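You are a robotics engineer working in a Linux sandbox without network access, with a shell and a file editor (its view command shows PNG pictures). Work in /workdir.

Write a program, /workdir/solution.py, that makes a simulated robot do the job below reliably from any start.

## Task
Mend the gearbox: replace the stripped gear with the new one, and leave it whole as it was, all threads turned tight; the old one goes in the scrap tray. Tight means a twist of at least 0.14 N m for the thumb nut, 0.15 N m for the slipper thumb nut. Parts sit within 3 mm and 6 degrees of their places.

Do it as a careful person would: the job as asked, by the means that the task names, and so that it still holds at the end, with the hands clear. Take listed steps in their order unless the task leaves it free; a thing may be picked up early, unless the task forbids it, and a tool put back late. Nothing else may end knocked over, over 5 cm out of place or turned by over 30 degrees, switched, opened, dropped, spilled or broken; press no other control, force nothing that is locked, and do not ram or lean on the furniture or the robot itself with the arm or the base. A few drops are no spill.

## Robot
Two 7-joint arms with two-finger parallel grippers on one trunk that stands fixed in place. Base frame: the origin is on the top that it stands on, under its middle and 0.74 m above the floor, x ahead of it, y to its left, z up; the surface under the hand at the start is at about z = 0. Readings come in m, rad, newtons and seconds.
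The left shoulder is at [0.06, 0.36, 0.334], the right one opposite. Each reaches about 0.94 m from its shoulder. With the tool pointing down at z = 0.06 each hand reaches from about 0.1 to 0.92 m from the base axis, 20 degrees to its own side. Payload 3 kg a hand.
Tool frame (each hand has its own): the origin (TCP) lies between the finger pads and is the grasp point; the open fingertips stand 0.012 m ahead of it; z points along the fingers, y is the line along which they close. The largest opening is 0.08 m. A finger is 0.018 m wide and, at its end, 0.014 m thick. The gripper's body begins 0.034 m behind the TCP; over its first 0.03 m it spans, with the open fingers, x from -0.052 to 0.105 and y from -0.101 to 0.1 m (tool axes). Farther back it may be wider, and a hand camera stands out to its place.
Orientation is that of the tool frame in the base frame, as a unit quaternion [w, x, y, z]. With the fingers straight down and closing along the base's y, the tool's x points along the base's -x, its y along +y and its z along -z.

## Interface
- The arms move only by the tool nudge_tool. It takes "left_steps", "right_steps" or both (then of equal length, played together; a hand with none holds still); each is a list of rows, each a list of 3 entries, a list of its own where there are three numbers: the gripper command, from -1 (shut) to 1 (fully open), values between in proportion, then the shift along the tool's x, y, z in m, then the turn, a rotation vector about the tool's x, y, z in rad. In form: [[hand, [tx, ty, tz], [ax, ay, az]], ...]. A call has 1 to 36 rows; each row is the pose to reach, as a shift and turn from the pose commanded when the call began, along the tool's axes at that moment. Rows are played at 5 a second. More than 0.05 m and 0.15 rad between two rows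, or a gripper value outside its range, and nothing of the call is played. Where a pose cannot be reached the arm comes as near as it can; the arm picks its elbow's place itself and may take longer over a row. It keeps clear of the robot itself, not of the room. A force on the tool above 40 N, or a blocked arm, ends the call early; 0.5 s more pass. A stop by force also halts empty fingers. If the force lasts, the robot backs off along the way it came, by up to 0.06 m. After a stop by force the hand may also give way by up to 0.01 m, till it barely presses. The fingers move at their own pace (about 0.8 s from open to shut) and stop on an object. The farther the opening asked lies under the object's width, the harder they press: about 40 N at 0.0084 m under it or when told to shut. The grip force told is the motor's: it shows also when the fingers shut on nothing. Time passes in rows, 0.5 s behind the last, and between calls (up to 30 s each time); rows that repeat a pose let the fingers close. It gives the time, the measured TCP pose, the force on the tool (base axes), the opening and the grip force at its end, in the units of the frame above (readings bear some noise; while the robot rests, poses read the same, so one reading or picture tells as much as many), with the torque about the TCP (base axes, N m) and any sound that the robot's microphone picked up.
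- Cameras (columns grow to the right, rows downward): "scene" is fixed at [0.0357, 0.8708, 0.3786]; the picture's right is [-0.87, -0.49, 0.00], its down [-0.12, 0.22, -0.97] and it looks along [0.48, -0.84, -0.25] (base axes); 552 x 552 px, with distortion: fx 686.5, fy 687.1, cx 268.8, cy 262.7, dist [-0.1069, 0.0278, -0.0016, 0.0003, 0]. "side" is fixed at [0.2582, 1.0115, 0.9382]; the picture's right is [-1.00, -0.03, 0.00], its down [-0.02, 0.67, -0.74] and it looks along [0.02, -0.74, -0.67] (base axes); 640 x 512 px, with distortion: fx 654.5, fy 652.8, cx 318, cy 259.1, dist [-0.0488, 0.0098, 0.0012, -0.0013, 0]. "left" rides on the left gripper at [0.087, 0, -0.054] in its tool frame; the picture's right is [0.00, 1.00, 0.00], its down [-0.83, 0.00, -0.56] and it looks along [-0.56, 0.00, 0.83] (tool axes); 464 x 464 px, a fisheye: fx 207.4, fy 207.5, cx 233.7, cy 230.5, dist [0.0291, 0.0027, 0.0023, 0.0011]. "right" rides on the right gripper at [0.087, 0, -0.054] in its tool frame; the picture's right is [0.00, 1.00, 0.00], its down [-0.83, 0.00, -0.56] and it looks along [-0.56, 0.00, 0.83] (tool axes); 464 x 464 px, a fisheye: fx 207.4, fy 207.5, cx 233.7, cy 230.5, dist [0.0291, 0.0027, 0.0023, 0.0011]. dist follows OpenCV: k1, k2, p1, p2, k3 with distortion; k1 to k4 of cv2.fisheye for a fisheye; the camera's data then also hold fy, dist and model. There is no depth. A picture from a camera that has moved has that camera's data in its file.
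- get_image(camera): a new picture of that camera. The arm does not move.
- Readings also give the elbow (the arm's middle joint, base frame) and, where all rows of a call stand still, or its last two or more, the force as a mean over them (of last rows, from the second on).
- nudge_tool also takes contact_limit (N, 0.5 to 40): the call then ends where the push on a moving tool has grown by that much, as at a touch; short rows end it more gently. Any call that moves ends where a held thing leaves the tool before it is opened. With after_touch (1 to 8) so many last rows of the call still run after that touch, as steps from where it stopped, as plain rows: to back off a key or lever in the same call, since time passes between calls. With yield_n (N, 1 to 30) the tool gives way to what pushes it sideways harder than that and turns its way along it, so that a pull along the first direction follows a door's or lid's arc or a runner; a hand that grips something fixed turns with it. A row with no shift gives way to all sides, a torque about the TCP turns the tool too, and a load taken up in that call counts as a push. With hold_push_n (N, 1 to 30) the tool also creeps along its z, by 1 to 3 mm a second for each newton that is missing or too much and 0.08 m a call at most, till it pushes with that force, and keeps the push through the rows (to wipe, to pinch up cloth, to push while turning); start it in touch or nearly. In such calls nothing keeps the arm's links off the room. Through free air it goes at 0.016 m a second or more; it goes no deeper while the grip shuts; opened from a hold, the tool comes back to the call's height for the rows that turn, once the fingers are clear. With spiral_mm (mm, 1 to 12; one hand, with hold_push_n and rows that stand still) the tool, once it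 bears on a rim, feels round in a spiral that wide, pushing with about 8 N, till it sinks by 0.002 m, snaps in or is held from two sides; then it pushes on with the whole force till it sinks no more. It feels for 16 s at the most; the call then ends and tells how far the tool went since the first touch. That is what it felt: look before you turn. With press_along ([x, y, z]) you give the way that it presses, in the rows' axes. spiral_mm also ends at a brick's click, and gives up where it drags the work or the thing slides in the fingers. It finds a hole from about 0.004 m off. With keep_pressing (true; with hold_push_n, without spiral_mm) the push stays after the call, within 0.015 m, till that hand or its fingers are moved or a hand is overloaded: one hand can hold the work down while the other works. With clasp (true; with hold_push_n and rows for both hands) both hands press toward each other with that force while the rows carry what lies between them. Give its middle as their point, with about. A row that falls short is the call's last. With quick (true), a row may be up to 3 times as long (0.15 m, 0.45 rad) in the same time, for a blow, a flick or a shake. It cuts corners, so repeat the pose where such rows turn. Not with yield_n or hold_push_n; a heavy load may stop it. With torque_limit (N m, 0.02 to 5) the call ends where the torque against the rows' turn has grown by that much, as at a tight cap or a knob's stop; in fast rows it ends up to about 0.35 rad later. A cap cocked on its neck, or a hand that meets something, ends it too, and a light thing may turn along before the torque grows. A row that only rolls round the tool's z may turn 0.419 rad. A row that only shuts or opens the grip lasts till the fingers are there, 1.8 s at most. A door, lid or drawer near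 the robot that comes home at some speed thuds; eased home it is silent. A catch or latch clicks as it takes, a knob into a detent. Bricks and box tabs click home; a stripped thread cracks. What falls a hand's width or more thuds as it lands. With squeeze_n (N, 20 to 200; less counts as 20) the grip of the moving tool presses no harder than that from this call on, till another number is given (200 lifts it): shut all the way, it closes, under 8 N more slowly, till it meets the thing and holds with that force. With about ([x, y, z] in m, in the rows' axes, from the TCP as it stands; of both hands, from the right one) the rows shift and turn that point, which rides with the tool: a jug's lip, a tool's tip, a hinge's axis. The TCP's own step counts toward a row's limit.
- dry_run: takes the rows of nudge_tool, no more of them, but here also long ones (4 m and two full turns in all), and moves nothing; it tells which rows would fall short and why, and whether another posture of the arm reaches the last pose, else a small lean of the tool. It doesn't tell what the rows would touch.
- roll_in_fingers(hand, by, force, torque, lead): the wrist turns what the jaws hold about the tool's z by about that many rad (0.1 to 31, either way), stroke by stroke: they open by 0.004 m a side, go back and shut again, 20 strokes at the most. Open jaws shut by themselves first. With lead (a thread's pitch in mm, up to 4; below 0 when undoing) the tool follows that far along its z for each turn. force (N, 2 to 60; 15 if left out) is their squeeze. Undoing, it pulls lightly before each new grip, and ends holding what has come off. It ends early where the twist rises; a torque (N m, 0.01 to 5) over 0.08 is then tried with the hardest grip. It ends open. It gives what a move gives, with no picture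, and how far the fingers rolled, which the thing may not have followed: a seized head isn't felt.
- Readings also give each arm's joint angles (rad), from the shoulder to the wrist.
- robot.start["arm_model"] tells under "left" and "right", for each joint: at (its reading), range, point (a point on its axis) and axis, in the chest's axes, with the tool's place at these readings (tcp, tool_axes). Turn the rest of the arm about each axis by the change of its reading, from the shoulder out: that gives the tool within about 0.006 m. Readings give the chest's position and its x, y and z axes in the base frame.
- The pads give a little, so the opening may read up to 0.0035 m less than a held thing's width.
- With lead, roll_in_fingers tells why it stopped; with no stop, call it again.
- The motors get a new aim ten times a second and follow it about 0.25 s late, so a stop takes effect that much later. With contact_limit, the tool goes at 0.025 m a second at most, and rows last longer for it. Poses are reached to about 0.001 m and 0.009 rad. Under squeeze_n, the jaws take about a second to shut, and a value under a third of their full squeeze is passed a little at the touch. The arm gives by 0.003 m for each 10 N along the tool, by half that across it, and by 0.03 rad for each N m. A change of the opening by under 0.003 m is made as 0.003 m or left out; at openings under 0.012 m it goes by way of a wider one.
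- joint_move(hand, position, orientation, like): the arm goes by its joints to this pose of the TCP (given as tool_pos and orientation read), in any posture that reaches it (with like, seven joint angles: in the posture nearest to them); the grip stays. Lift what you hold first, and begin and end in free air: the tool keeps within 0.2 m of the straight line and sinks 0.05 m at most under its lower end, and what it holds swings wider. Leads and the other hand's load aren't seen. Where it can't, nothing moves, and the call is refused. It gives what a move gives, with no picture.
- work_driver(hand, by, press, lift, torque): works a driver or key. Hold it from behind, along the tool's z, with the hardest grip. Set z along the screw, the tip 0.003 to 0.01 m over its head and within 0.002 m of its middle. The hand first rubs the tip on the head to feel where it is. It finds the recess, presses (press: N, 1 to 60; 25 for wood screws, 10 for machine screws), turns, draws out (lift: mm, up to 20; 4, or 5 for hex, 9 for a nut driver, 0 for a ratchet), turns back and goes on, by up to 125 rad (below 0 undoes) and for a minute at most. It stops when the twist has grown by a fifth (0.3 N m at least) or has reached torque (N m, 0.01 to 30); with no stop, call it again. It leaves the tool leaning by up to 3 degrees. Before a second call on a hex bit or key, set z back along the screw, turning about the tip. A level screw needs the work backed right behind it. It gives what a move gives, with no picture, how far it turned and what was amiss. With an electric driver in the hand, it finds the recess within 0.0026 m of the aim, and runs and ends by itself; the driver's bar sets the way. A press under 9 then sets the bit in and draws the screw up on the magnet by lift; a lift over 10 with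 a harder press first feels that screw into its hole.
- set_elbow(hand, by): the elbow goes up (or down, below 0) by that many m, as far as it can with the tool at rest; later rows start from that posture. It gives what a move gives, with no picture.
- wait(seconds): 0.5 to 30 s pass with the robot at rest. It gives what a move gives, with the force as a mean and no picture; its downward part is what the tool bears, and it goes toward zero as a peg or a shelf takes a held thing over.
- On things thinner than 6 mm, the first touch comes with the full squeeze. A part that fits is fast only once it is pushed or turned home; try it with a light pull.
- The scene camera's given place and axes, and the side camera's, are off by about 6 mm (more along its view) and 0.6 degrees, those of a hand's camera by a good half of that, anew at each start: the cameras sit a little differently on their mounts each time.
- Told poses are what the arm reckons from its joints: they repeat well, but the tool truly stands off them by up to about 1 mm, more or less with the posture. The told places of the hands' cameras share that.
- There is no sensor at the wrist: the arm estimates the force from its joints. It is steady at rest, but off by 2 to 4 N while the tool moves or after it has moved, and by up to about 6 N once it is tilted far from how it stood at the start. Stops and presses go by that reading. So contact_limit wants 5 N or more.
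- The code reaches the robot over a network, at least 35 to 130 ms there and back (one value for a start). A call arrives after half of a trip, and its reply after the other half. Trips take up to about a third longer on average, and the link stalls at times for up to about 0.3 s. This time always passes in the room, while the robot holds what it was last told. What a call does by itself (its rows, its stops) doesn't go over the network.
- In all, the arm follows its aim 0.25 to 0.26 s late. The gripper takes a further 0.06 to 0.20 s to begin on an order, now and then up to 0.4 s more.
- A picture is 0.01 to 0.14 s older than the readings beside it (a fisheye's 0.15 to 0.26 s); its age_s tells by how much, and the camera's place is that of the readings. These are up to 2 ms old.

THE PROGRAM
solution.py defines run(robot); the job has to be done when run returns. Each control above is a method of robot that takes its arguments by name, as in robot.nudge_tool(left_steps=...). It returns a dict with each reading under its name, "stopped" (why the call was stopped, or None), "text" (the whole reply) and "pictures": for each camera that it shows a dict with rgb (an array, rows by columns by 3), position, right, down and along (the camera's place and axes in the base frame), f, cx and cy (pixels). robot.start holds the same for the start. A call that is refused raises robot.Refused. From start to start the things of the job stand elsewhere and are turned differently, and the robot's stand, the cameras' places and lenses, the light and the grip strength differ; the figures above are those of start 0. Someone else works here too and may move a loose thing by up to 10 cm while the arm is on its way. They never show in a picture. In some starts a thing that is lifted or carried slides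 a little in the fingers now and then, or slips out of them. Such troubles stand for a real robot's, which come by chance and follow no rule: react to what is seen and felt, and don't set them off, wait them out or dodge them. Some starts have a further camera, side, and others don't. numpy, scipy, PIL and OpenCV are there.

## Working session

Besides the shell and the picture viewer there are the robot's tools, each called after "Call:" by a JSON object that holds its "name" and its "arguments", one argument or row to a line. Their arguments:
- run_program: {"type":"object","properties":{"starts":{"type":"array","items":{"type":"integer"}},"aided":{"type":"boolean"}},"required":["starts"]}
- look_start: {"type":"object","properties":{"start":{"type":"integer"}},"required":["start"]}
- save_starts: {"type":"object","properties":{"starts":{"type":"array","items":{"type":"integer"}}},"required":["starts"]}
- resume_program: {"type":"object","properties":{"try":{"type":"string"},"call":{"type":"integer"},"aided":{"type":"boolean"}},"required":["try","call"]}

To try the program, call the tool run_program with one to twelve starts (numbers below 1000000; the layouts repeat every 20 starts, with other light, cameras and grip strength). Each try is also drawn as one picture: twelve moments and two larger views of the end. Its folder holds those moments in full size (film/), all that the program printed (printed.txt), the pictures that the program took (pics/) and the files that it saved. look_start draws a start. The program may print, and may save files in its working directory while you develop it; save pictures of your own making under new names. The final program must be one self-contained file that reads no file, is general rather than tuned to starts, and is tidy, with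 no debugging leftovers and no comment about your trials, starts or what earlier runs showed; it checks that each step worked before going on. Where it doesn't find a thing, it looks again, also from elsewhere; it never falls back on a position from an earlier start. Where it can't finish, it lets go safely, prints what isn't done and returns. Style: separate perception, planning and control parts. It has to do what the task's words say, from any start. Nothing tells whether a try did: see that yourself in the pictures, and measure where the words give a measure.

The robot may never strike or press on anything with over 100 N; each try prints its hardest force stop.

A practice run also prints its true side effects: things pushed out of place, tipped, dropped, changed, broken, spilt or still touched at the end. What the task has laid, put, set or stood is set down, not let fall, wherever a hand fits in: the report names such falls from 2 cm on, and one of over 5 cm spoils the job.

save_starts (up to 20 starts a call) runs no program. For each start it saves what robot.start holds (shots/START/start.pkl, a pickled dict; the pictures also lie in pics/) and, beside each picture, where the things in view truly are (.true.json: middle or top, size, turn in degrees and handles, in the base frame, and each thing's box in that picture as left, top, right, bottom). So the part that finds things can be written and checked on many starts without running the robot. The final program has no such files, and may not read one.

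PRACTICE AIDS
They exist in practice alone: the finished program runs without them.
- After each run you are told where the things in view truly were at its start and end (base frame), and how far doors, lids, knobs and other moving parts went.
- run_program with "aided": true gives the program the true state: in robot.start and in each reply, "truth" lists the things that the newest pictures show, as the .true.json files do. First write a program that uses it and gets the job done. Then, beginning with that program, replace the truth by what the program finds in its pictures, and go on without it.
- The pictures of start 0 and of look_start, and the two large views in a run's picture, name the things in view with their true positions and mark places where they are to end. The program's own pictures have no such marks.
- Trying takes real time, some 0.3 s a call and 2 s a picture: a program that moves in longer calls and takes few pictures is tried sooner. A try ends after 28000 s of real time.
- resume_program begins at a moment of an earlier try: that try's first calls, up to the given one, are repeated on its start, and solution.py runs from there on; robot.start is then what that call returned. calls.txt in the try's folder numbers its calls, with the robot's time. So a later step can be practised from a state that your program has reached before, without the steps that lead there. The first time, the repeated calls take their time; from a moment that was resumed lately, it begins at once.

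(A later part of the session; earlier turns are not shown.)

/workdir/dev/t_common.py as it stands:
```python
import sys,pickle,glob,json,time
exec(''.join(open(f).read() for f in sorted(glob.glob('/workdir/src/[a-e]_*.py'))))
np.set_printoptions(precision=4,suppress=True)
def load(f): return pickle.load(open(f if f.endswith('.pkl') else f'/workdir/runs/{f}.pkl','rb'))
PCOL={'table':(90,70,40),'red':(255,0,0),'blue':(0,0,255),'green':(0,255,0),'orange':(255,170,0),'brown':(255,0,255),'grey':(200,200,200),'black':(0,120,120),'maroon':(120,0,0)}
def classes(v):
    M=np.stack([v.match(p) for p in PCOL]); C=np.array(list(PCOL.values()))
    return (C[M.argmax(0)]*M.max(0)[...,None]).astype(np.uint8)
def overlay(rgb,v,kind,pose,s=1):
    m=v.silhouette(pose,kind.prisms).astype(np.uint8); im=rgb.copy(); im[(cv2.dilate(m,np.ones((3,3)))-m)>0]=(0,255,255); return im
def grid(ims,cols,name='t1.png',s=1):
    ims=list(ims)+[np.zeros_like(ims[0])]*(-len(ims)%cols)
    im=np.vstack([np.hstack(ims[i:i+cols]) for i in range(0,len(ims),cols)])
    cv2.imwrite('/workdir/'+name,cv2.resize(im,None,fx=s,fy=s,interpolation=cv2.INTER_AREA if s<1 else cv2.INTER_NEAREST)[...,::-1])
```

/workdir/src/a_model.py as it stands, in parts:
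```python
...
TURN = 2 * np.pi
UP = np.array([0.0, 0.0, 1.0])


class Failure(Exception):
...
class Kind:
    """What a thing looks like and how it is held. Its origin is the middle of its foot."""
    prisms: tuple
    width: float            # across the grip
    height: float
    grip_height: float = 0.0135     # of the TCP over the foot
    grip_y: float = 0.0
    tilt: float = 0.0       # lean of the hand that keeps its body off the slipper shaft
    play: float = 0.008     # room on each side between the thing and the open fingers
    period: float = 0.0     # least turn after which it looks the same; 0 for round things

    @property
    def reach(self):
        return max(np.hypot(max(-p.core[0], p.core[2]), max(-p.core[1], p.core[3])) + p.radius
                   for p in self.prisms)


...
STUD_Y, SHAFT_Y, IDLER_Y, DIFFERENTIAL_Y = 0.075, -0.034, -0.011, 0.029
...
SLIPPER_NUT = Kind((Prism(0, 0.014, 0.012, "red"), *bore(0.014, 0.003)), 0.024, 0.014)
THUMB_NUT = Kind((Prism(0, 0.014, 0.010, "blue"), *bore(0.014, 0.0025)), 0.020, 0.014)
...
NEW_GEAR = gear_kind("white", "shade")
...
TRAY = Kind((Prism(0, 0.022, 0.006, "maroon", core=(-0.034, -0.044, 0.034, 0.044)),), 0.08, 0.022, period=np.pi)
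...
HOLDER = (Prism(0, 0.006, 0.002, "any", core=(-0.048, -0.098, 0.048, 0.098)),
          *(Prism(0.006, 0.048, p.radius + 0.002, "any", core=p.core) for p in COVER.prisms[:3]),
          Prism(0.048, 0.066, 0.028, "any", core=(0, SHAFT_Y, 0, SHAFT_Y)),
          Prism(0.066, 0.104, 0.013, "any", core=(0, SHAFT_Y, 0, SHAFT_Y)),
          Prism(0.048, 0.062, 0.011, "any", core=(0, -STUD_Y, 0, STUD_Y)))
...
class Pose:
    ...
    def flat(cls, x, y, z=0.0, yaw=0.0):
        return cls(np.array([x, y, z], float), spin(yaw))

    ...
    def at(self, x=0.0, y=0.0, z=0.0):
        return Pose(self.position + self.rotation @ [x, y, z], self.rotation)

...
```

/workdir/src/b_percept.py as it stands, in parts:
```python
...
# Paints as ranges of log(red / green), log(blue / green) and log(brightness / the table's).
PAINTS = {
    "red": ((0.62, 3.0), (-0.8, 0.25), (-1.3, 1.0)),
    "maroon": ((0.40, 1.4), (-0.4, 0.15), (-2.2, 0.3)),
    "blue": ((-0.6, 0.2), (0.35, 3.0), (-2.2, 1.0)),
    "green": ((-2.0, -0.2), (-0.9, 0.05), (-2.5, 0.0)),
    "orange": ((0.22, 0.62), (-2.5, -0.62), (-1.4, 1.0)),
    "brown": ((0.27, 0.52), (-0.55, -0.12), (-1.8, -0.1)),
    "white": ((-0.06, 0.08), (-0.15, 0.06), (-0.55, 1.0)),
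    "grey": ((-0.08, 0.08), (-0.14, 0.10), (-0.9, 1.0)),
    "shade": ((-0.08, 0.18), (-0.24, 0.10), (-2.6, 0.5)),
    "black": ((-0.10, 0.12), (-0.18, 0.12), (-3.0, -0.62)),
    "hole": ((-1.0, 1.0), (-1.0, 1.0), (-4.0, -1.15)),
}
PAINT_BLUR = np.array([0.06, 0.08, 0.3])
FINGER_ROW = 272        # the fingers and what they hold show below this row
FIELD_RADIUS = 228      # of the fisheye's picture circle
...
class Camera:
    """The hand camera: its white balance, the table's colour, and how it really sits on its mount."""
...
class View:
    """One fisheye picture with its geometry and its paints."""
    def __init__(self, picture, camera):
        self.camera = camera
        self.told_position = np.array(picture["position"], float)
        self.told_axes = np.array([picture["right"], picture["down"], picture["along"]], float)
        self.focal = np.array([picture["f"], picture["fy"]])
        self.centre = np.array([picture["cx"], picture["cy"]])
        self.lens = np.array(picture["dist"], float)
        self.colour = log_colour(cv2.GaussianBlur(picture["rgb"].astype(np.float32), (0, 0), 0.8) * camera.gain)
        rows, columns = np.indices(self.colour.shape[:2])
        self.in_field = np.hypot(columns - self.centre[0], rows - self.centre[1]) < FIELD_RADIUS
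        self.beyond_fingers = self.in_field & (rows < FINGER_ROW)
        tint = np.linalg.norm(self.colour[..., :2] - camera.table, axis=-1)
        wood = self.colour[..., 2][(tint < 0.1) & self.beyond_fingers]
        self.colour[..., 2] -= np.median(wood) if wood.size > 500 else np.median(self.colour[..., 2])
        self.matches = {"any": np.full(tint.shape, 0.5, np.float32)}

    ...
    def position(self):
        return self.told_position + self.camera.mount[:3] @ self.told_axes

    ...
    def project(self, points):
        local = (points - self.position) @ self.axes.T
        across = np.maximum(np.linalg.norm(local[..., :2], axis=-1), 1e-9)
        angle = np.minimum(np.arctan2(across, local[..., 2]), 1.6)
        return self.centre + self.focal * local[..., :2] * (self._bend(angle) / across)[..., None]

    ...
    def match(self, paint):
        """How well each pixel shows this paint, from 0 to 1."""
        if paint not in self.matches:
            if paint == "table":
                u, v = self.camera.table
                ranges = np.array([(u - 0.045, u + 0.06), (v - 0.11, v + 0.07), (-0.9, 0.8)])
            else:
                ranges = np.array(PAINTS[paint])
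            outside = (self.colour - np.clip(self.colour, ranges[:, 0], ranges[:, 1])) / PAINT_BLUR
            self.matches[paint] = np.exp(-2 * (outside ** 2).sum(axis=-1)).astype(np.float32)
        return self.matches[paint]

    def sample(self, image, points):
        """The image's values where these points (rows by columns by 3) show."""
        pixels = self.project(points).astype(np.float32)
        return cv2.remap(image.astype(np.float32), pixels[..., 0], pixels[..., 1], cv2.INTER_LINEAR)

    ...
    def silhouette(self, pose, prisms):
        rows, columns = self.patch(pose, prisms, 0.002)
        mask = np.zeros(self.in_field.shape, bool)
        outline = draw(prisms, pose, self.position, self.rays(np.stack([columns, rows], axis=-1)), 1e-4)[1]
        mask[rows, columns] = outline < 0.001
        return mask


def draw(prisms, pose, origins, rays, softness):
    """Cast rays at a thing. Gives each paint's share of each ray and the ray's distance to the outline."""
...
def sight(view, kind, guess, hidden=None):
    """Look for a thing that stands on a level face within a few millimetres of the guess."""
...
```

View /workdir/t1.png

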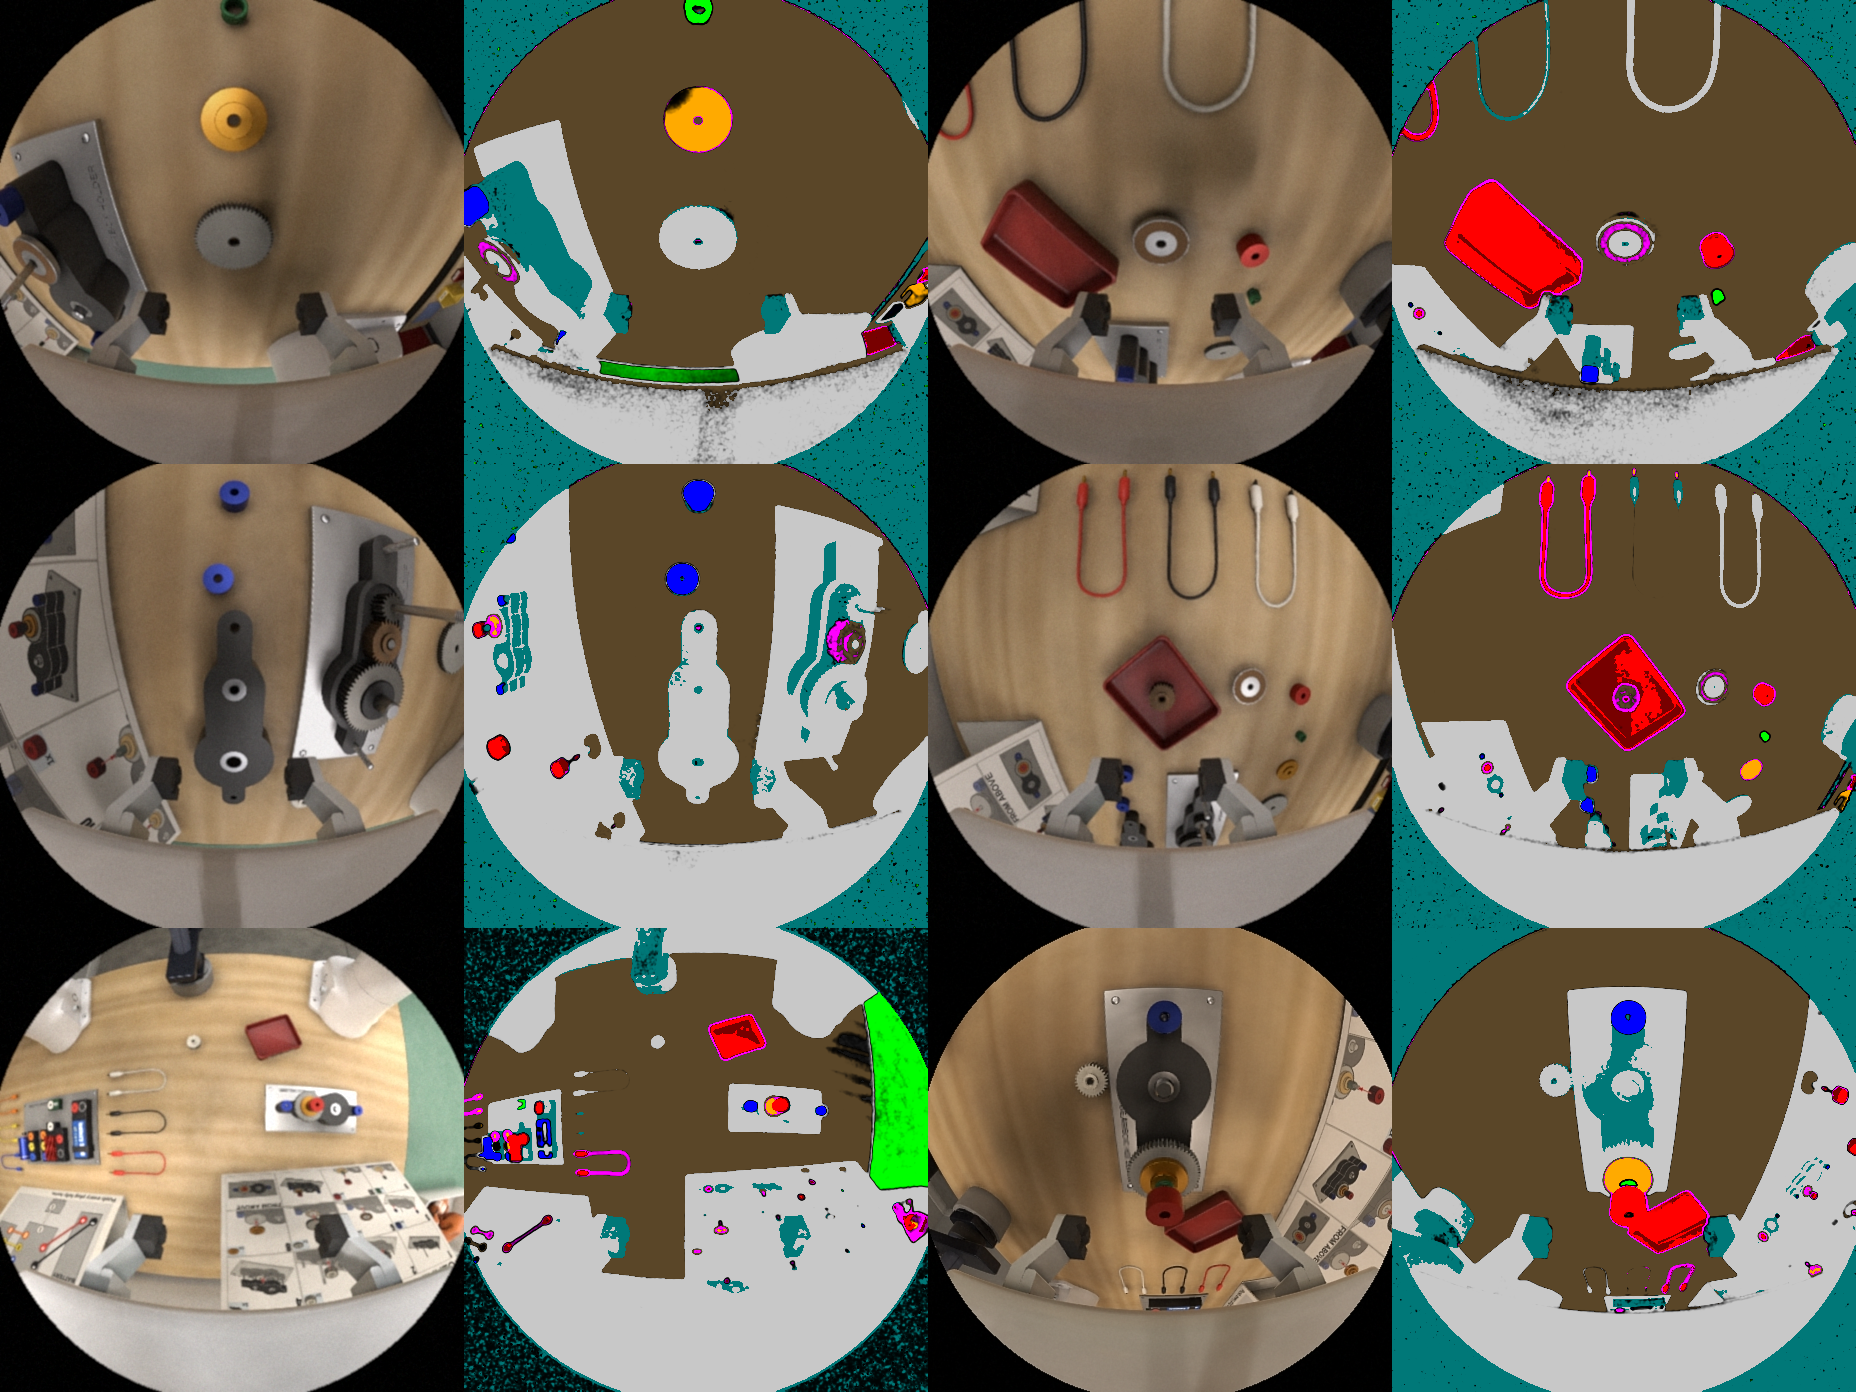

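```bash
cd /workdir; cat > dev/t2.py <<'E'
exec(open('/workdir/dev/t_common.py').read())
np.set_printoptions(precision=2)
cam=Camera(load('003_start0/a0'))
def stats(v,c,r,z):
    a=np.linspace(0,6.28,60); P=np.stack([c[0]+r*np.cos(a),c[1]+r*np.sin(a),z+0*a],-1); uv=v.project(P).round().astype(int)
    if uv.min()<0 or uv.max()>463 or np.median(uv[:,1])>290 or not v.in_field[uv[:,1],uv[:,0]].all(): return None
    return np.median(v.colour[uv[:,1],uv[:,0]],0)
spec={'stripped gear':(.009,-.003),'new gear':(.009,-.003),'inner slipper plate':(.015,0),'slipper spur gear':(.022,0),'gear cover':(.012,0),'pressure plate':(.014,-.005),'slipper spring':(.006,0),'thumb nut':(.007,0),'slipper thumb nut':(.008,0),'scrap tray':(.025,-.018)}
out={k:[] for k in spec}; holes={k:[] for k in spec}
for f in sorted(glob.glob('runs/0*/*.pkl')):
    p=load(f)
    if not isinstance(p,dict) or p.get('model')!='fisheye' or not p.get('truth'): continue
    c=Camera(load(f.rsplit('/',1)[0]+'/s0.pkl')) if '013_' in f else cam
    v=View(p,c)
    for t in p['truth']:
        if t['name'] in spec and 'foot_top_z' in t and np.linalg.norm(v.position-t['centre'])<(0.25 if t['name'] not in('new gear','scrap tray') else .5):
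            r,dz=spec[t['name']]; s=stats(v,t['centre'],r,t['foot_top_z'][1]+dz)
            if s is not None and (t['foot_top_z'][0]<0.01 or 'strip' in t['name']): out[t['name']].append(s)
for k,a in out.items():
    a=np.array(a); print(k,len(a),*[np.percentile(a[:,i],[0,10,50,90,100]) for i in range(3)] if len(a) else '')
E
python3 dev/t2.py
```

```text
stripped gear 9 [0.19 0.21 0.23 0.26 0.26] [-0.32 -0.31 -0.26 -0.22 -0.2 ] [-0.81 -0.66 -0.55 -0.41 -0.38]
new gear 69 [0.01 0.01 0.02 0.04 0.07] [-0.13 -0.1  -0.08 -0.05 -0.05] [-0.38  0.08  0.29  0.52  0.59]
inner slipper plate 2 [0.24 0.24 0.25 0.26 0.26] [-0.32 -0.31 -0.29 -0.27 -0.27] [-0.44 -0.43 -0.41 -0.38 -0.38]
slipper spur gear 21 [0.01 0.01 0.01 0.02 0.02] [-0.05 -0.05 -0.05 -0.05 -0.05] [-0.26 -0.23 -0.06 -0.03 -0.01]
gear cover 4 [-0.    0.    0.01  0.01  0.02] [-0.03 -0.03 -0.02 -0.    0.  ] [-0.68 -0.68 -0.63 -0.48 -0.44]
pressure plate 28 [0.31 0.35 0.36 0.37 0.37] [-1.03 -1.02 -0.98 -0.92 -0.87] [-0.48 -0.47 -0.44 -0.28  0.18]
slipper spring 9 [-0.35 -0.33 -0.11  0.01  0.04] [-0.41 -0.38 -0.35 -0.31 -0.31] [-0.67 -0.59 -0.41 -0.23 -0.17]
thumb nut 44 [-0.23 -0.21 -0.19 -0.16 -0.08] [0.65 0.76 0.78 0.8  0.82] [-0.81 -0.79 -0.69 -0.54 -0.04]
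slipper thumb nut 11 [0.93 0.94 1.08 1.15 1.15] [-0.19 -0.18 -0.17 -0.09 -0.07] [-0.78 -0.72 -0.43 -0.07  0.21]
scrap tray 65 [0.48 0.61 0.85 0.9  1.06] [-0.2  -0.13 -0.09 -0.05 -0.03] [-1.35 -0.81 -0.62 -0.46 -0.24]
```

```bash
cd /workdir; python3 - <<'E'
s=open('src/b_percept.py').read()
old=s[s.index('PAINTS = {'):s.index('FINGER_ROW =')]
new='''PAINTS = {
    "red": ((0.62, 3.0), (-0.8, 0.25), (-1.3, 1.0)),
    "maroon": ((0.38, 1.4), (-0.4, 0.15), (-2.2, 0.3)),
    "blue": ((-0.6, 0.2), (0.3, 3.0), (-2.2, 1.0)),
    "green": ((-2.0, -0.12), (-0.9, 0.05), (-2.5, -0.1)),
    "orange": ((0.18, 0.62), (-2.5, -0.55), (-1.4, 1.0)),
    "brown": ((0.20, 0.45), (-0.45, -0.15), (-1.8, -0.35)),
    "white": ((-0.06, 0.07), (-0.14, 0.06), (-0.25, 1.5)),
    "grey": ((-0.08, 0.07), (-0.13, 0.10), (-0.6, 1.5)),
    "shade": ((-0.08, 0.14), (-0.22, 0.10), (-2.6, 0.8)),
    "black": ((-0.10, 0.09), (-0.15, 0.12), (-3.0, -0.4)),
    "hole": ((-1.0, 1.0), (-1.0, 1.0), (-4.0, -0.7)),
}
PAINT_BLUR = np.array([0.05, 0.08, 0.25])
'''
s=s.replace(old,new)
old=s[s.index('        tint = np.linalg.norm(self.colour'):s.index('    @property\n    def position')]
new='''        self.colour[..., 2] -= self._table_light()
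        self.matches = {"any": np.full(rows.shape, 0.5, np.float32)}

    def _table_light(self):
        """The brightness that the table has, or would have, at each pixel."""
        wood = (np.linalg.norm(self.colour[..., :2] - self.camera.table, axis=-1) < 0.1) & self.in_field
        level = cv2.GaussianBlur(self.colour[..., 2], (0, 0), 1.0)
        wood = ndimage.binary_erosion(wood, iterations=2)
        usual = np.median(level[wood] if wood.sum() > 500 else level[self.in_field])
        light = cv2.morphologyEx(np.where(wood, level, 0), cv2.MORPH_CLOSE, np.ones((45, 45), np.uint8))
        known = (light > 0).astype(np.float32)
        return (cv2.GaussianBlur(light, (0, 0), 8) + 0.02 * usual) / (cv2.GaussianBlur(known, (0, 0), 8) + 0.02)

'''
s=s.replace(old,new)
s=s.replace("(v - 0.11, v + 0.07), (-0.9, 0.8)]","(v - 0.11, v + 0.07), (-0.3, 0.5)]")
s+='''def ground_grid(x_range, y_range, cell):
    """The middles of a grid's cells on the table, indexed by x and then by y."""
    x, y = np.meshgrid(np.arange(*x_range, cell), np.arange(*y_range, cell), indexing="ij")
    return np.stack([x, y, np.zeros_like(x)], axis=-1)


def likely_places(view, kind, hidden, z=0.0, count=4):
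    """The poses at which a thing's plan matches the picture best, as seen from straight above."""
    cell = 0.002
    grid = ground_grid(*WORK_AREA, cell) + (z + 0.7 * kind.height) * UP
    visible = view.sample(~hidden, grid)
    half = int(kind.reach / cell) + 5
    plan = ground_grid(*[(-half * cell, (half + 0.5) * cell)] * 2, cell) + UP
    yaws = np.arange(0, kind.period, np.radians(12)) if kind.period else [0.0]
    paint = {p.face: visible * view.sample(view.match(p.face), grid) for p in kind.prisms if p.face != "any"}
    own = np.max([image for name, image in paint.items() if name != "hole"], axis=0)
    scores = []
    for yaw in yaws:
        origins = plan.reshape(-1, 3)
        shares, outline = draw(kind.prisms, Pose.flat(0, 0, 0, yaw), origins, np.tile(-UP, (len(origins), 1)), cell)
        rim = (outline > 0.002) & (outline < 0.008)
        terms = [(paint[name], shares[name] / (outline < 0).sum()) for name in paint] + [(own, -0.8 * rim / rim.sum())]
        scores.append(sum(cv2.filter2D(image, -1, weights.reshape(plan.shape[:2]).astype(np.float32))
                          for image, weights in terms))
    best = np.max(scores, axis=0)
    peaks = np.argwhere((best == ndimage.maximum_filter(best, 9)) & (best > 0.25))
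    peaks = sorted(map(tuple, peaks), key=lambda p: -best[p])[:count]
    return [Pose.flat(*grid[p][:2], z, yaws[np.argmax([s[p] for s in scores])]) for p in peaks]


def search(view, kind, hidden, z=0.0):
    """All likely sightings of a thing in a picture, the best first."""
    found = [sight(view, kind, guess, hidden) for guess in likely_places(view, kind, hidden, z)]
    return sorted(found, key=lambda s: -s.score)


def nut_poses(gearbox):
    """The three nuts of the whole gearbox, each with its kind."""
    return [(SLIPPER_NUT, gearbox.at(y=SHAFT_Y, z=0.090)), (THUMB_NUT, gearbox.at(y=STUD_Y, z=0.048)),
            (THUMB_NUT, gearbox.at(y=-STUD_Y, z=0.048))]


def find_gearbox(views):
    """The gearbox's rough pose from its red nut and two blue ones, or None."""
    guesses = []
    for view in views:
        blue = likely_places(view, THUMB_NUT, ~view.beyond_fingers, z=0.048, count=8)
        guesses += [Pose.flat(*(a.position + b.position)[:2] / 2, 0, np.arctan2(*(b.position - a.position)[:2] * [-1, 1]))
                    for a in blue for b in blue
                    if abs(np.linalg.norm(a.position - b.position) - 2 * STUD_Y) < 0.015]

    def support(gearbox):
        """The least, over the nuts, of how well their paint shows where they would be."""
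        spots = ground_grid(*[(-0.006, 0.007)] * 2, 0.003) + 0.012 * UP
        return min(np.mean([view.sample(view.match(kind.prisms[0].face), pose.position + spots).mean() for view in views])
                   for kind, pose in nut_poses(gearbox))

    best = max(guesses, key=support, default=None)
    return best if best is not None and support(best) > 0.3 else None


def calibrate(camera, views, gearbox):
    """Find the gearbox's exact pose and the camera's seat on its mount from views all round the nuts."""
    def placed(values):
        camera.mount = values[3:]
        return Pose.flat(*(gearbox.position[:2] + values[:2]), 0, gearbox.yaw + values[2])

    def misses(values):
        nuts = nut_poses(placed(values))
        pixels = [view.project(nuts[index][1].at(z=0.007).position) - pixel for view, index, pixel in marks]
        return np.concatenate([np.ravel(pixels) / 0.3, values[3:6] / 0.003, values[6:] / 0.005])

    values = np.r_[np.zeros(3), camera.mount]
    for _ in range(2):
        marks = []
        for view in views:
            for index, (kind, pose) in enumerate(nut_poses(placed(values))):
                seen = sight(view, kind, pose, ~view.in_field)
                if seen.likeness > 0.8 and seen.apart > 0.9 and seen.seen > 0.95:
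                    marks.append((view, index, view.project(seen.pose.at(z=0.007).position)))
        if len(marks) < 8 or len({index for _, index, _ in marks}) < 3:
            return None
        values = optimize.least_squares(misses, values, loss="soft_l1", x_scale=0.001).x
    return placed(values)


'''
open('src/b_percept.py','w').write(s)
s=open('src/a_model.py').read()
s=s.replace('UP = np.array([0.0, 0.0, 1.0])\n','UP = np.array([0.0, 0.0, 1.0])\nWORK_AREA = ((0.0, 0.68), (-0.32, 0.56))        # x and y ranges of the table that is mapped\n')
open('src/a_model.py','w').write(s)
E
cat > dev/t3.py <<'E'
exec(open('/workdir/dev/t_common.py').read())
def S(s): return f'({s.pose.position[0]*1e3:.1f},{s.pose.position[1]*1e3:.1f},{np.degrees(s.pose.yaw):.0f}) L{s.likeness:.2f} A{s.apart:.2f} T{s.on_table:.2f} S{s.seen:.2f}'
for st in [1,3,4,5,7,8,11,12]:
    P={n:load(f'013_start{st}/{n}') for n in 's0 s1 s2 s3 c0 c1 c2 c3'.split()}
    T={t['name']:t for p in P.values() for t in p['truth'] if 'centre' in t}
    t0=time.time(); cam=Camera(P['s0']); V={n:View(p,cam) for n,p in P.items()}; t1=time.time()
    g=find_gearbox([V[n] for n in 's0 s1 s2 s3'.split()]); t2=time.time()
    G=calibrate(cam,list(V.values()),g); t3=time.time()
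    c=np.array(T['gear cover']['centre'])
    print(st,'rough',(g.position-c)[:2]*1e3,'fine',(G.position-c)[:2]*1e3,round(np.degrees(G.yaw),2),'mount',cam.mount*1e3,'t %.1f %.1f %.1f'%(t1-t0,t2-t1,t3-t2))
    for kind,name in [(NEW_GEAR,'new gear'),(TRAY,'scrap tray')]:
        print('  ',name,T[name]['centre'],T[name]['yaw'])
        for n in ['s0','s1','s3','c0']:
            v=V[n]; r=search(v,kind,~v.beyond_fingers|v.silhouette(G,HOLDER)); print('      ',n,' | '.join(S(s) for s in r[:2]))
E
python3 dev/t3.py
```

```text
1 rough [ 6. -5.] fine [ 0.0508 -0.611 ] 0.3 mount [-4.3198  1.9298 -0.203   1.1317 -1.914   4.4599] t 0.4 1.0 4.4
   new gear [0.17, 0.014, 0.009] -155.0
       s0 (169.5,11.2,-0) L0.93 A1.00 T1.00 S1.00 | (264.7,-238.1,-0) L0.80 A0.82 T0.55 S1.00
       s1 (169.6,12.6,-0) L0.93 A1.00 T1.00 S1.00 | (413.4,-304.3,-0) L0.87 A0.75 T0.23 S1.00
       s3 (462.1,86.6,-0) L0.94 A0.50 T0.36 S1.00 | (461.2,93.7,-0) L0.93 A0.43 T0.29 S1.00
       c0 (115.2,345.1,-0) L0.95 A0.28 T0.28 S1.00 | (443.5,372.5,-0) L0.95 A0.25 T0.25 S1.00
   scrap tray [0.159, 0.178, 0.011] 112.0
       s0 (156.8,175.4,23) L0.92 A1.00 T1.00 S1.00
       s1 
       s3 (155.8,176.7,22) L0.92 A1.00 T1.00 S1.00
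       c0 (164.5,191.0,111) L0.87 A0.91 T0.89 S0.97
3 rough [4. 2.] fine [-0.0912 -0.0631] 0.2 mount [-2.0832  1.3455  0.5391  3.361  -9.3512  0.5897] t 0.3 0.8 4.3
   new gear [0.248, 0.193, 0.009] -81.0
       s0 (245.7,194.2,-0) L0.93 A0.99 T0.98 S0.99 | (499.6,357.3,-0) L0.93 A0.66 T0.63 S0.93
       s1 (504.4,-36.8,-0) L0.94 A0.43 T0.39 S1.00 | (613.1,-275.9,-0) L0.94 A0.39 T0.37 S1.00
       s3 (246.8,192.8,-0) L0.93 A1.00 T1.00 S1.00 | (506.8,355.8,-0) L0.94 A0.43 T0.41 S1.00
       c0 (246.3,193.0,-0) L0.96 A0.98 T0.95 S0.97 | (-0.9,36.2,-0) L0.93 A0.75 T0.70 S0.93
   scrap tray [0.373, -0.002, 0.011] 39.0
       s0 (371.8,-1.3,129) L0.95 A1.00 T1.00 S1.00
       s1 (373.0,-3.3,129) L0.95 A1.00 T1.00 S1.00
       s3 
       c0 
4 rough [4. 3.] fine [0.7047 1.0012] 0.0 mount [-1.6746  0.8675 -3.4584  0.4087 -6.4914  3.4584] t 0.3 0.8 4.2
   new gear [0.334, -0.125, 0.009] -105.0
       s0 (334.7,-127.1,-0) L0.93 A1.00 T0.97 S1.00 | (512.2,-285.3,-0) L0.92 A0.79 T0.79 S0.90
       s1 (336.2,-123.7,-0) L0.95 A0.99 T0.97 S1.00 | (520.5,-272.0,-0) L0.94 A0.44 T0.44 S1.00
       s3 (410.5,306.0,-0) L0.94 A0.32 T0.31 S1.00 | (507.2,65.5,-0) L0.86 A0.28 T0.00 S0.95
       c0 (438.9,285.9,-0) L0.94 A0.47 T0.15 S1.00 | (410.0,291.1,-0) L0.95 A0.38 T0.38 S1.00
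   scrap tray [0.156, 0.082, 0.011] -75.0
       s0 (154.7,82.0,15) L0.94 A1.00 T1.00 S1.00
       s1 (156.3,85.5,14) L0.97 A1.00 T1.00 S0.85
       s3 (156.4,85.0,88) L0.83 A0.88 T0.82 S0.80
       c0 (143.0,88.1,106) L0.85 A0.85 T0.76 S0.98
5 rough [0. 1.] fine [0.1673 0.4426] 0.31 mount [-2.3778 -0.8844 -1.7288  2.4396 -5.4798  3.0915] t 0.3 0.8 3.2
   new gear [0.153, -0.083, 0.009] 113.0
       s0 (153.3,-84.4,-0) L0.92 A1.00 T1.00 S1.00 | (266.4,-336.1,-0) L0.79 A0.84 T0.60 S1.00
       s1 (152.3,-83.1,-0) L0.94 A1.00 T1.00 S1.00 | (621.8,-272.2,-0) L0.94 A0.43 T0.43 S1.00
       s3 (464.6,305.6,-0) L0.94 A0.46 T0.46 S1.00 | (614.9,477.6,-0) L0.91 A0.38 T0.06 S1.00
       c0 (-0.8,36.7,-0) L0.94 A0.77 T0.71 S0.95 | (461.4,282.8,-0) L0.91 A0.74 T0.73 S0.00
   scrap tray [0.164, 0.103, 0.011] -21.0
       s0 (163.8,102.7,69) L0.95 A1.00 T1.00 S1.00
       s1 (164.7,107.8,69) L0.95 A1.00 T0.95 S0.67
       s3 (163.3,101.7,68) L0.95 A1.00 T1.00 S0.93
       c0 (167.8,88.6,160) L0.93 A0.69 T0.60 S0.92 | (168.1,88.5,160) L0.93 A0.57 T0.55 S0.92
7 rough [-1.  2.] fine [1.0906 0.385 ] 0.06 mount [-3.2395 -1.8882  6.7883 -0.8702 -4.7464 -1.2836] t 0.3 0.8 4.1
   new gear [0.291, -0.124, 0.009] -76.0
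       s0 (290.1,-125.3,-0) L0.93 A0.95 T0.87 S1.00 | (264.4,-283.4,-0) L0.78 A0.82 T0.56 S1.00
       s1 (290.9,-124.5,-0) L0.95 A0.97 T0.93 S1.00 | (262.5,-283.8,-0) L0.87 A0.71 T0.52 S1.00
       s3 (534.0,452.1,-0) L0.94 A0.37 T0.36 S1.00 | (528.1,91.3,-0) L0.94 A0.32 T0.27 S1.00
       c0 (531.9,268.4,-0) L0.95 A0.26 T0.23 S1.00 | (531.2,125.0,-0) L0.95 A0.22 T0.21 S1.00
   scrap tray [0.301, 0.0, 0.011] -25.0
       s0 (301.0,-0.0,64) L0.95 A1.00 T1.00 S1.00
       s1 (301.8,0.6,64) L0.92 A1.00 T1.00 S1.00
       s3 
       c0 
8 rough [4. 2.] fine [0.2207 0.2263] 0.14 mount [-5.3478  2.0856  2.5546  2.2523 -2.6512  4.0678] t 0.3 0.8 4.2
   new gear [0.089, 0.166, 0.009] -137.0
       s0 (85.1,165.3,-0) L0.91 A1.00 T1.00 S1.00 | (490.4,180.7,-0) L0.93 A0.69 T0.00 S0.97
       s1 (213.9,-283.4,-0) L0.85 A0.77 T0.53 S1.00 | (364.7,-280.7,-0) L0.63 A0.87 T0.56 S1.00
       s3 (86.6,165.3,-0) L0.92 A1.00 T1.00 S1.00 | (471.3,532.4,-0) L0.86 A0.62 T0.05 S1.00
       c0 (86.7,165.4,-0) L0.94 A1.00 T0.96 S1.00 | (95.6,313.4,-0) L0.93 A0.39 T0.35 S1.00
   scrap tray [0.239, -0.023, 0.011] 41.0
       s0 (238.9,-24.1,132) L0.95 A1.00 T1.00 S1.00
       s1 (239.4,-23.2,131) L0.94 A1.00 T1.00 S1.00
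       s3 
       c0 
11 rough [-1. -1.] fine [0.1043 0.3698] 0.52 mount [-1.2693 -1.5443  5.5136  1.8112  3.5127 -0.2075] t 0.2 0.8 4.0
   new gear [0.424, 0.211, 0.009] 83.0
       s0 (421.9,212.0,-0) L0.93 A1.00 T1.00 S1.00 | (511.1,516.2,-0) L0.92 A0.83 T0.00 S0.89
       s1 (518.6,-273.4,-0) L0.94 A0.41 T0.40 S1.00 | (618.9,-271.2,-0) L0.94 A0.39 T0.38 S1.00
       s3 (424.1,211.2,-0) L0.94 A1.00 T1.00 S1.00 | (524.5,333.0,-0) L0.94 A0.44 T0.43 S1.00
       c0 (423.5,211.6,-0) L0.97 A0.99 T0.96 S1.00 | (-4.3,35.0,-0) L0.94 A0.80 T0.73 S0.85
   scrap tray [0.403, -0.061, 0.011] 172.0
       s0 (402.2,-61.3,82) L0.93 A1.00 T1.00 S1.00
       s1 (402.1,-60.1,82) L0.95 A1.00 T1.00 S1.00
       s3 
       c0 Traceback (most recent call last):
  File "/workdir/dev/t3.py", line 10, in <module>
    print(st,'rough',(g.position-c)[:2]*1e3,'fine',(G.position-c)[:2]*1e3,round(np.degrees(G.yaw),2),'mount',cam.mount*1e3,'t %.1f %.1f %.1f'%(t1-t0,t2-t1,t3-t2))
                                                    ^^^^^^^^^^
AttributeError: 'NoneType' object has no attribute 'position'
```

```bash
cd /workdir; cat > dev/t4.py <<'E'
exec(open('/workdir/dev/t_common.py').read())
np.set_printoptions(precision=1)
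for st in [7,12]:
    P={n:load(f'013_start{st}/{n}') for n in 's0 s1 s2 s3 c0 c1 c2 c3'.split()}
    cam=Camera(P['s0']); V={n:View(p,cam) for n,p in P.items()}
    g=find_gearbox([V[n] for n in 's0 s1 s2 s3'.split()]); print(st,g.position*1e3,np.degrees(g.yaw))
    G=calibrate(cam,list(V.values()),g) or g
    for n,v in V.items():
        o=[]
        for kind,pose in nut_poses(G):
            s=sight(v,kind,pose,~v.in_field); o.append(f'{(v.project(s.pose.position)-v.project(pose.position))} L{s.likeness:.2f} A{s.apart:.2f}')
        print('  ',n,*o)
ims=[]
for n in ['c0','c1','c2','c3']: ims+=[P[n]['rgb'][30:330,80:380],classes(V[n])[30:330,80:380]]
grid(ims,4,s=1.5)
E
python3 dev/t4.py
```

```text
7 [309. 217.   0.] 0.7440592028887094
   s0 [-0.5 -0.6] L0.73 A1.00 [ 0.  -0.4] L0.77 A1.00 [ 0.2 -0.2] L0.91 A1.00
   s1 [-0.2 -0.3] L0.79 A1.00 [-0.1 -0.4] L0.59 A1.00 [0.1 0.9] L0.95 A1.00
   s2 [ 0.  -0.7] L0.76 A1.00 [-0.3 -0.1] L0.75 A1.00 [-0.5 -0.9] L0.88 A1.00
   s3 [-0.3 -0.4] L0.76 A1.00 [-0.1  0.2] L0.94 A1.00 [-0.1  0.6] L0.48 A1.00
   c0 [-0.7  1.8] L0.92 A0.77 [0.1 0.2] L0.95 A1.00 [38.2 53.7] L0.00 A1.00
   c1 [ 0.6 -0.1] L0.89 A1.00 [-0.4  0.1] L0.87 A1.00 [ 0.  -0.9] L0.84 A1.00
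   c2 [0. 0.] L0.88 A1.00 [0.1 0.4] L0.77 A1.00 [-0.1  1.1] L0.94 A1.00
   c3 [-0.2 -0.3] L0.89 A1.00 [0.3 0.1] L0.85 A1.00 [-0.1 -1.1] L0.85 A1.00
12 [311. 162.   0.] 0.795723552739274
   s0 [ 0.3 -0. ] L0.68 A1.00 [-1.7  0.3] L0.73 A1.00 [ 1.4 -0.4] L0.83 A1.00
   s1 [ 0.9 -1.5] L0.75 A1.00 [-0.4 -1.4] L0.60 A1.00 [1.2 0.3] L0.92 A1.00
   s2 [-2.2 -0.5] L0.74 A1.00 [-0.4 -0.5] L0.74 A1.00 [-3.3  0. ] L0.84 A1.00
   s3 [-2.7 -2.8] L0.68 A1.00 [-1.7 -0.2] L0.88 A1.00 [-2.3 -1.7] L0.13 A1.00
   c0 [-1.1 -7.6] L0.70 A1.00 [1.8 5.8] L0.83 A1.00 [-2.2 -2.4] L0.03 A1.00
   c1 [-3.4 -2.3] L0.71 A1.00 [ 4.  -0.7] L0.77 A1.00 [-7.3  1.1] L0.74 A1.00
   c2 [5.8 1.6] L0.71 A1.00 [ 0.5 -2.3] L0.68 A1.00 [5.3 8.8] L0.81 A1.00
   c3 [ 7.6 -6. ] L0.70 A0.94 [-4.3 -1.5] L0.73 A1.00 [ 7.8 -3.5] L0.75 A1.00
```

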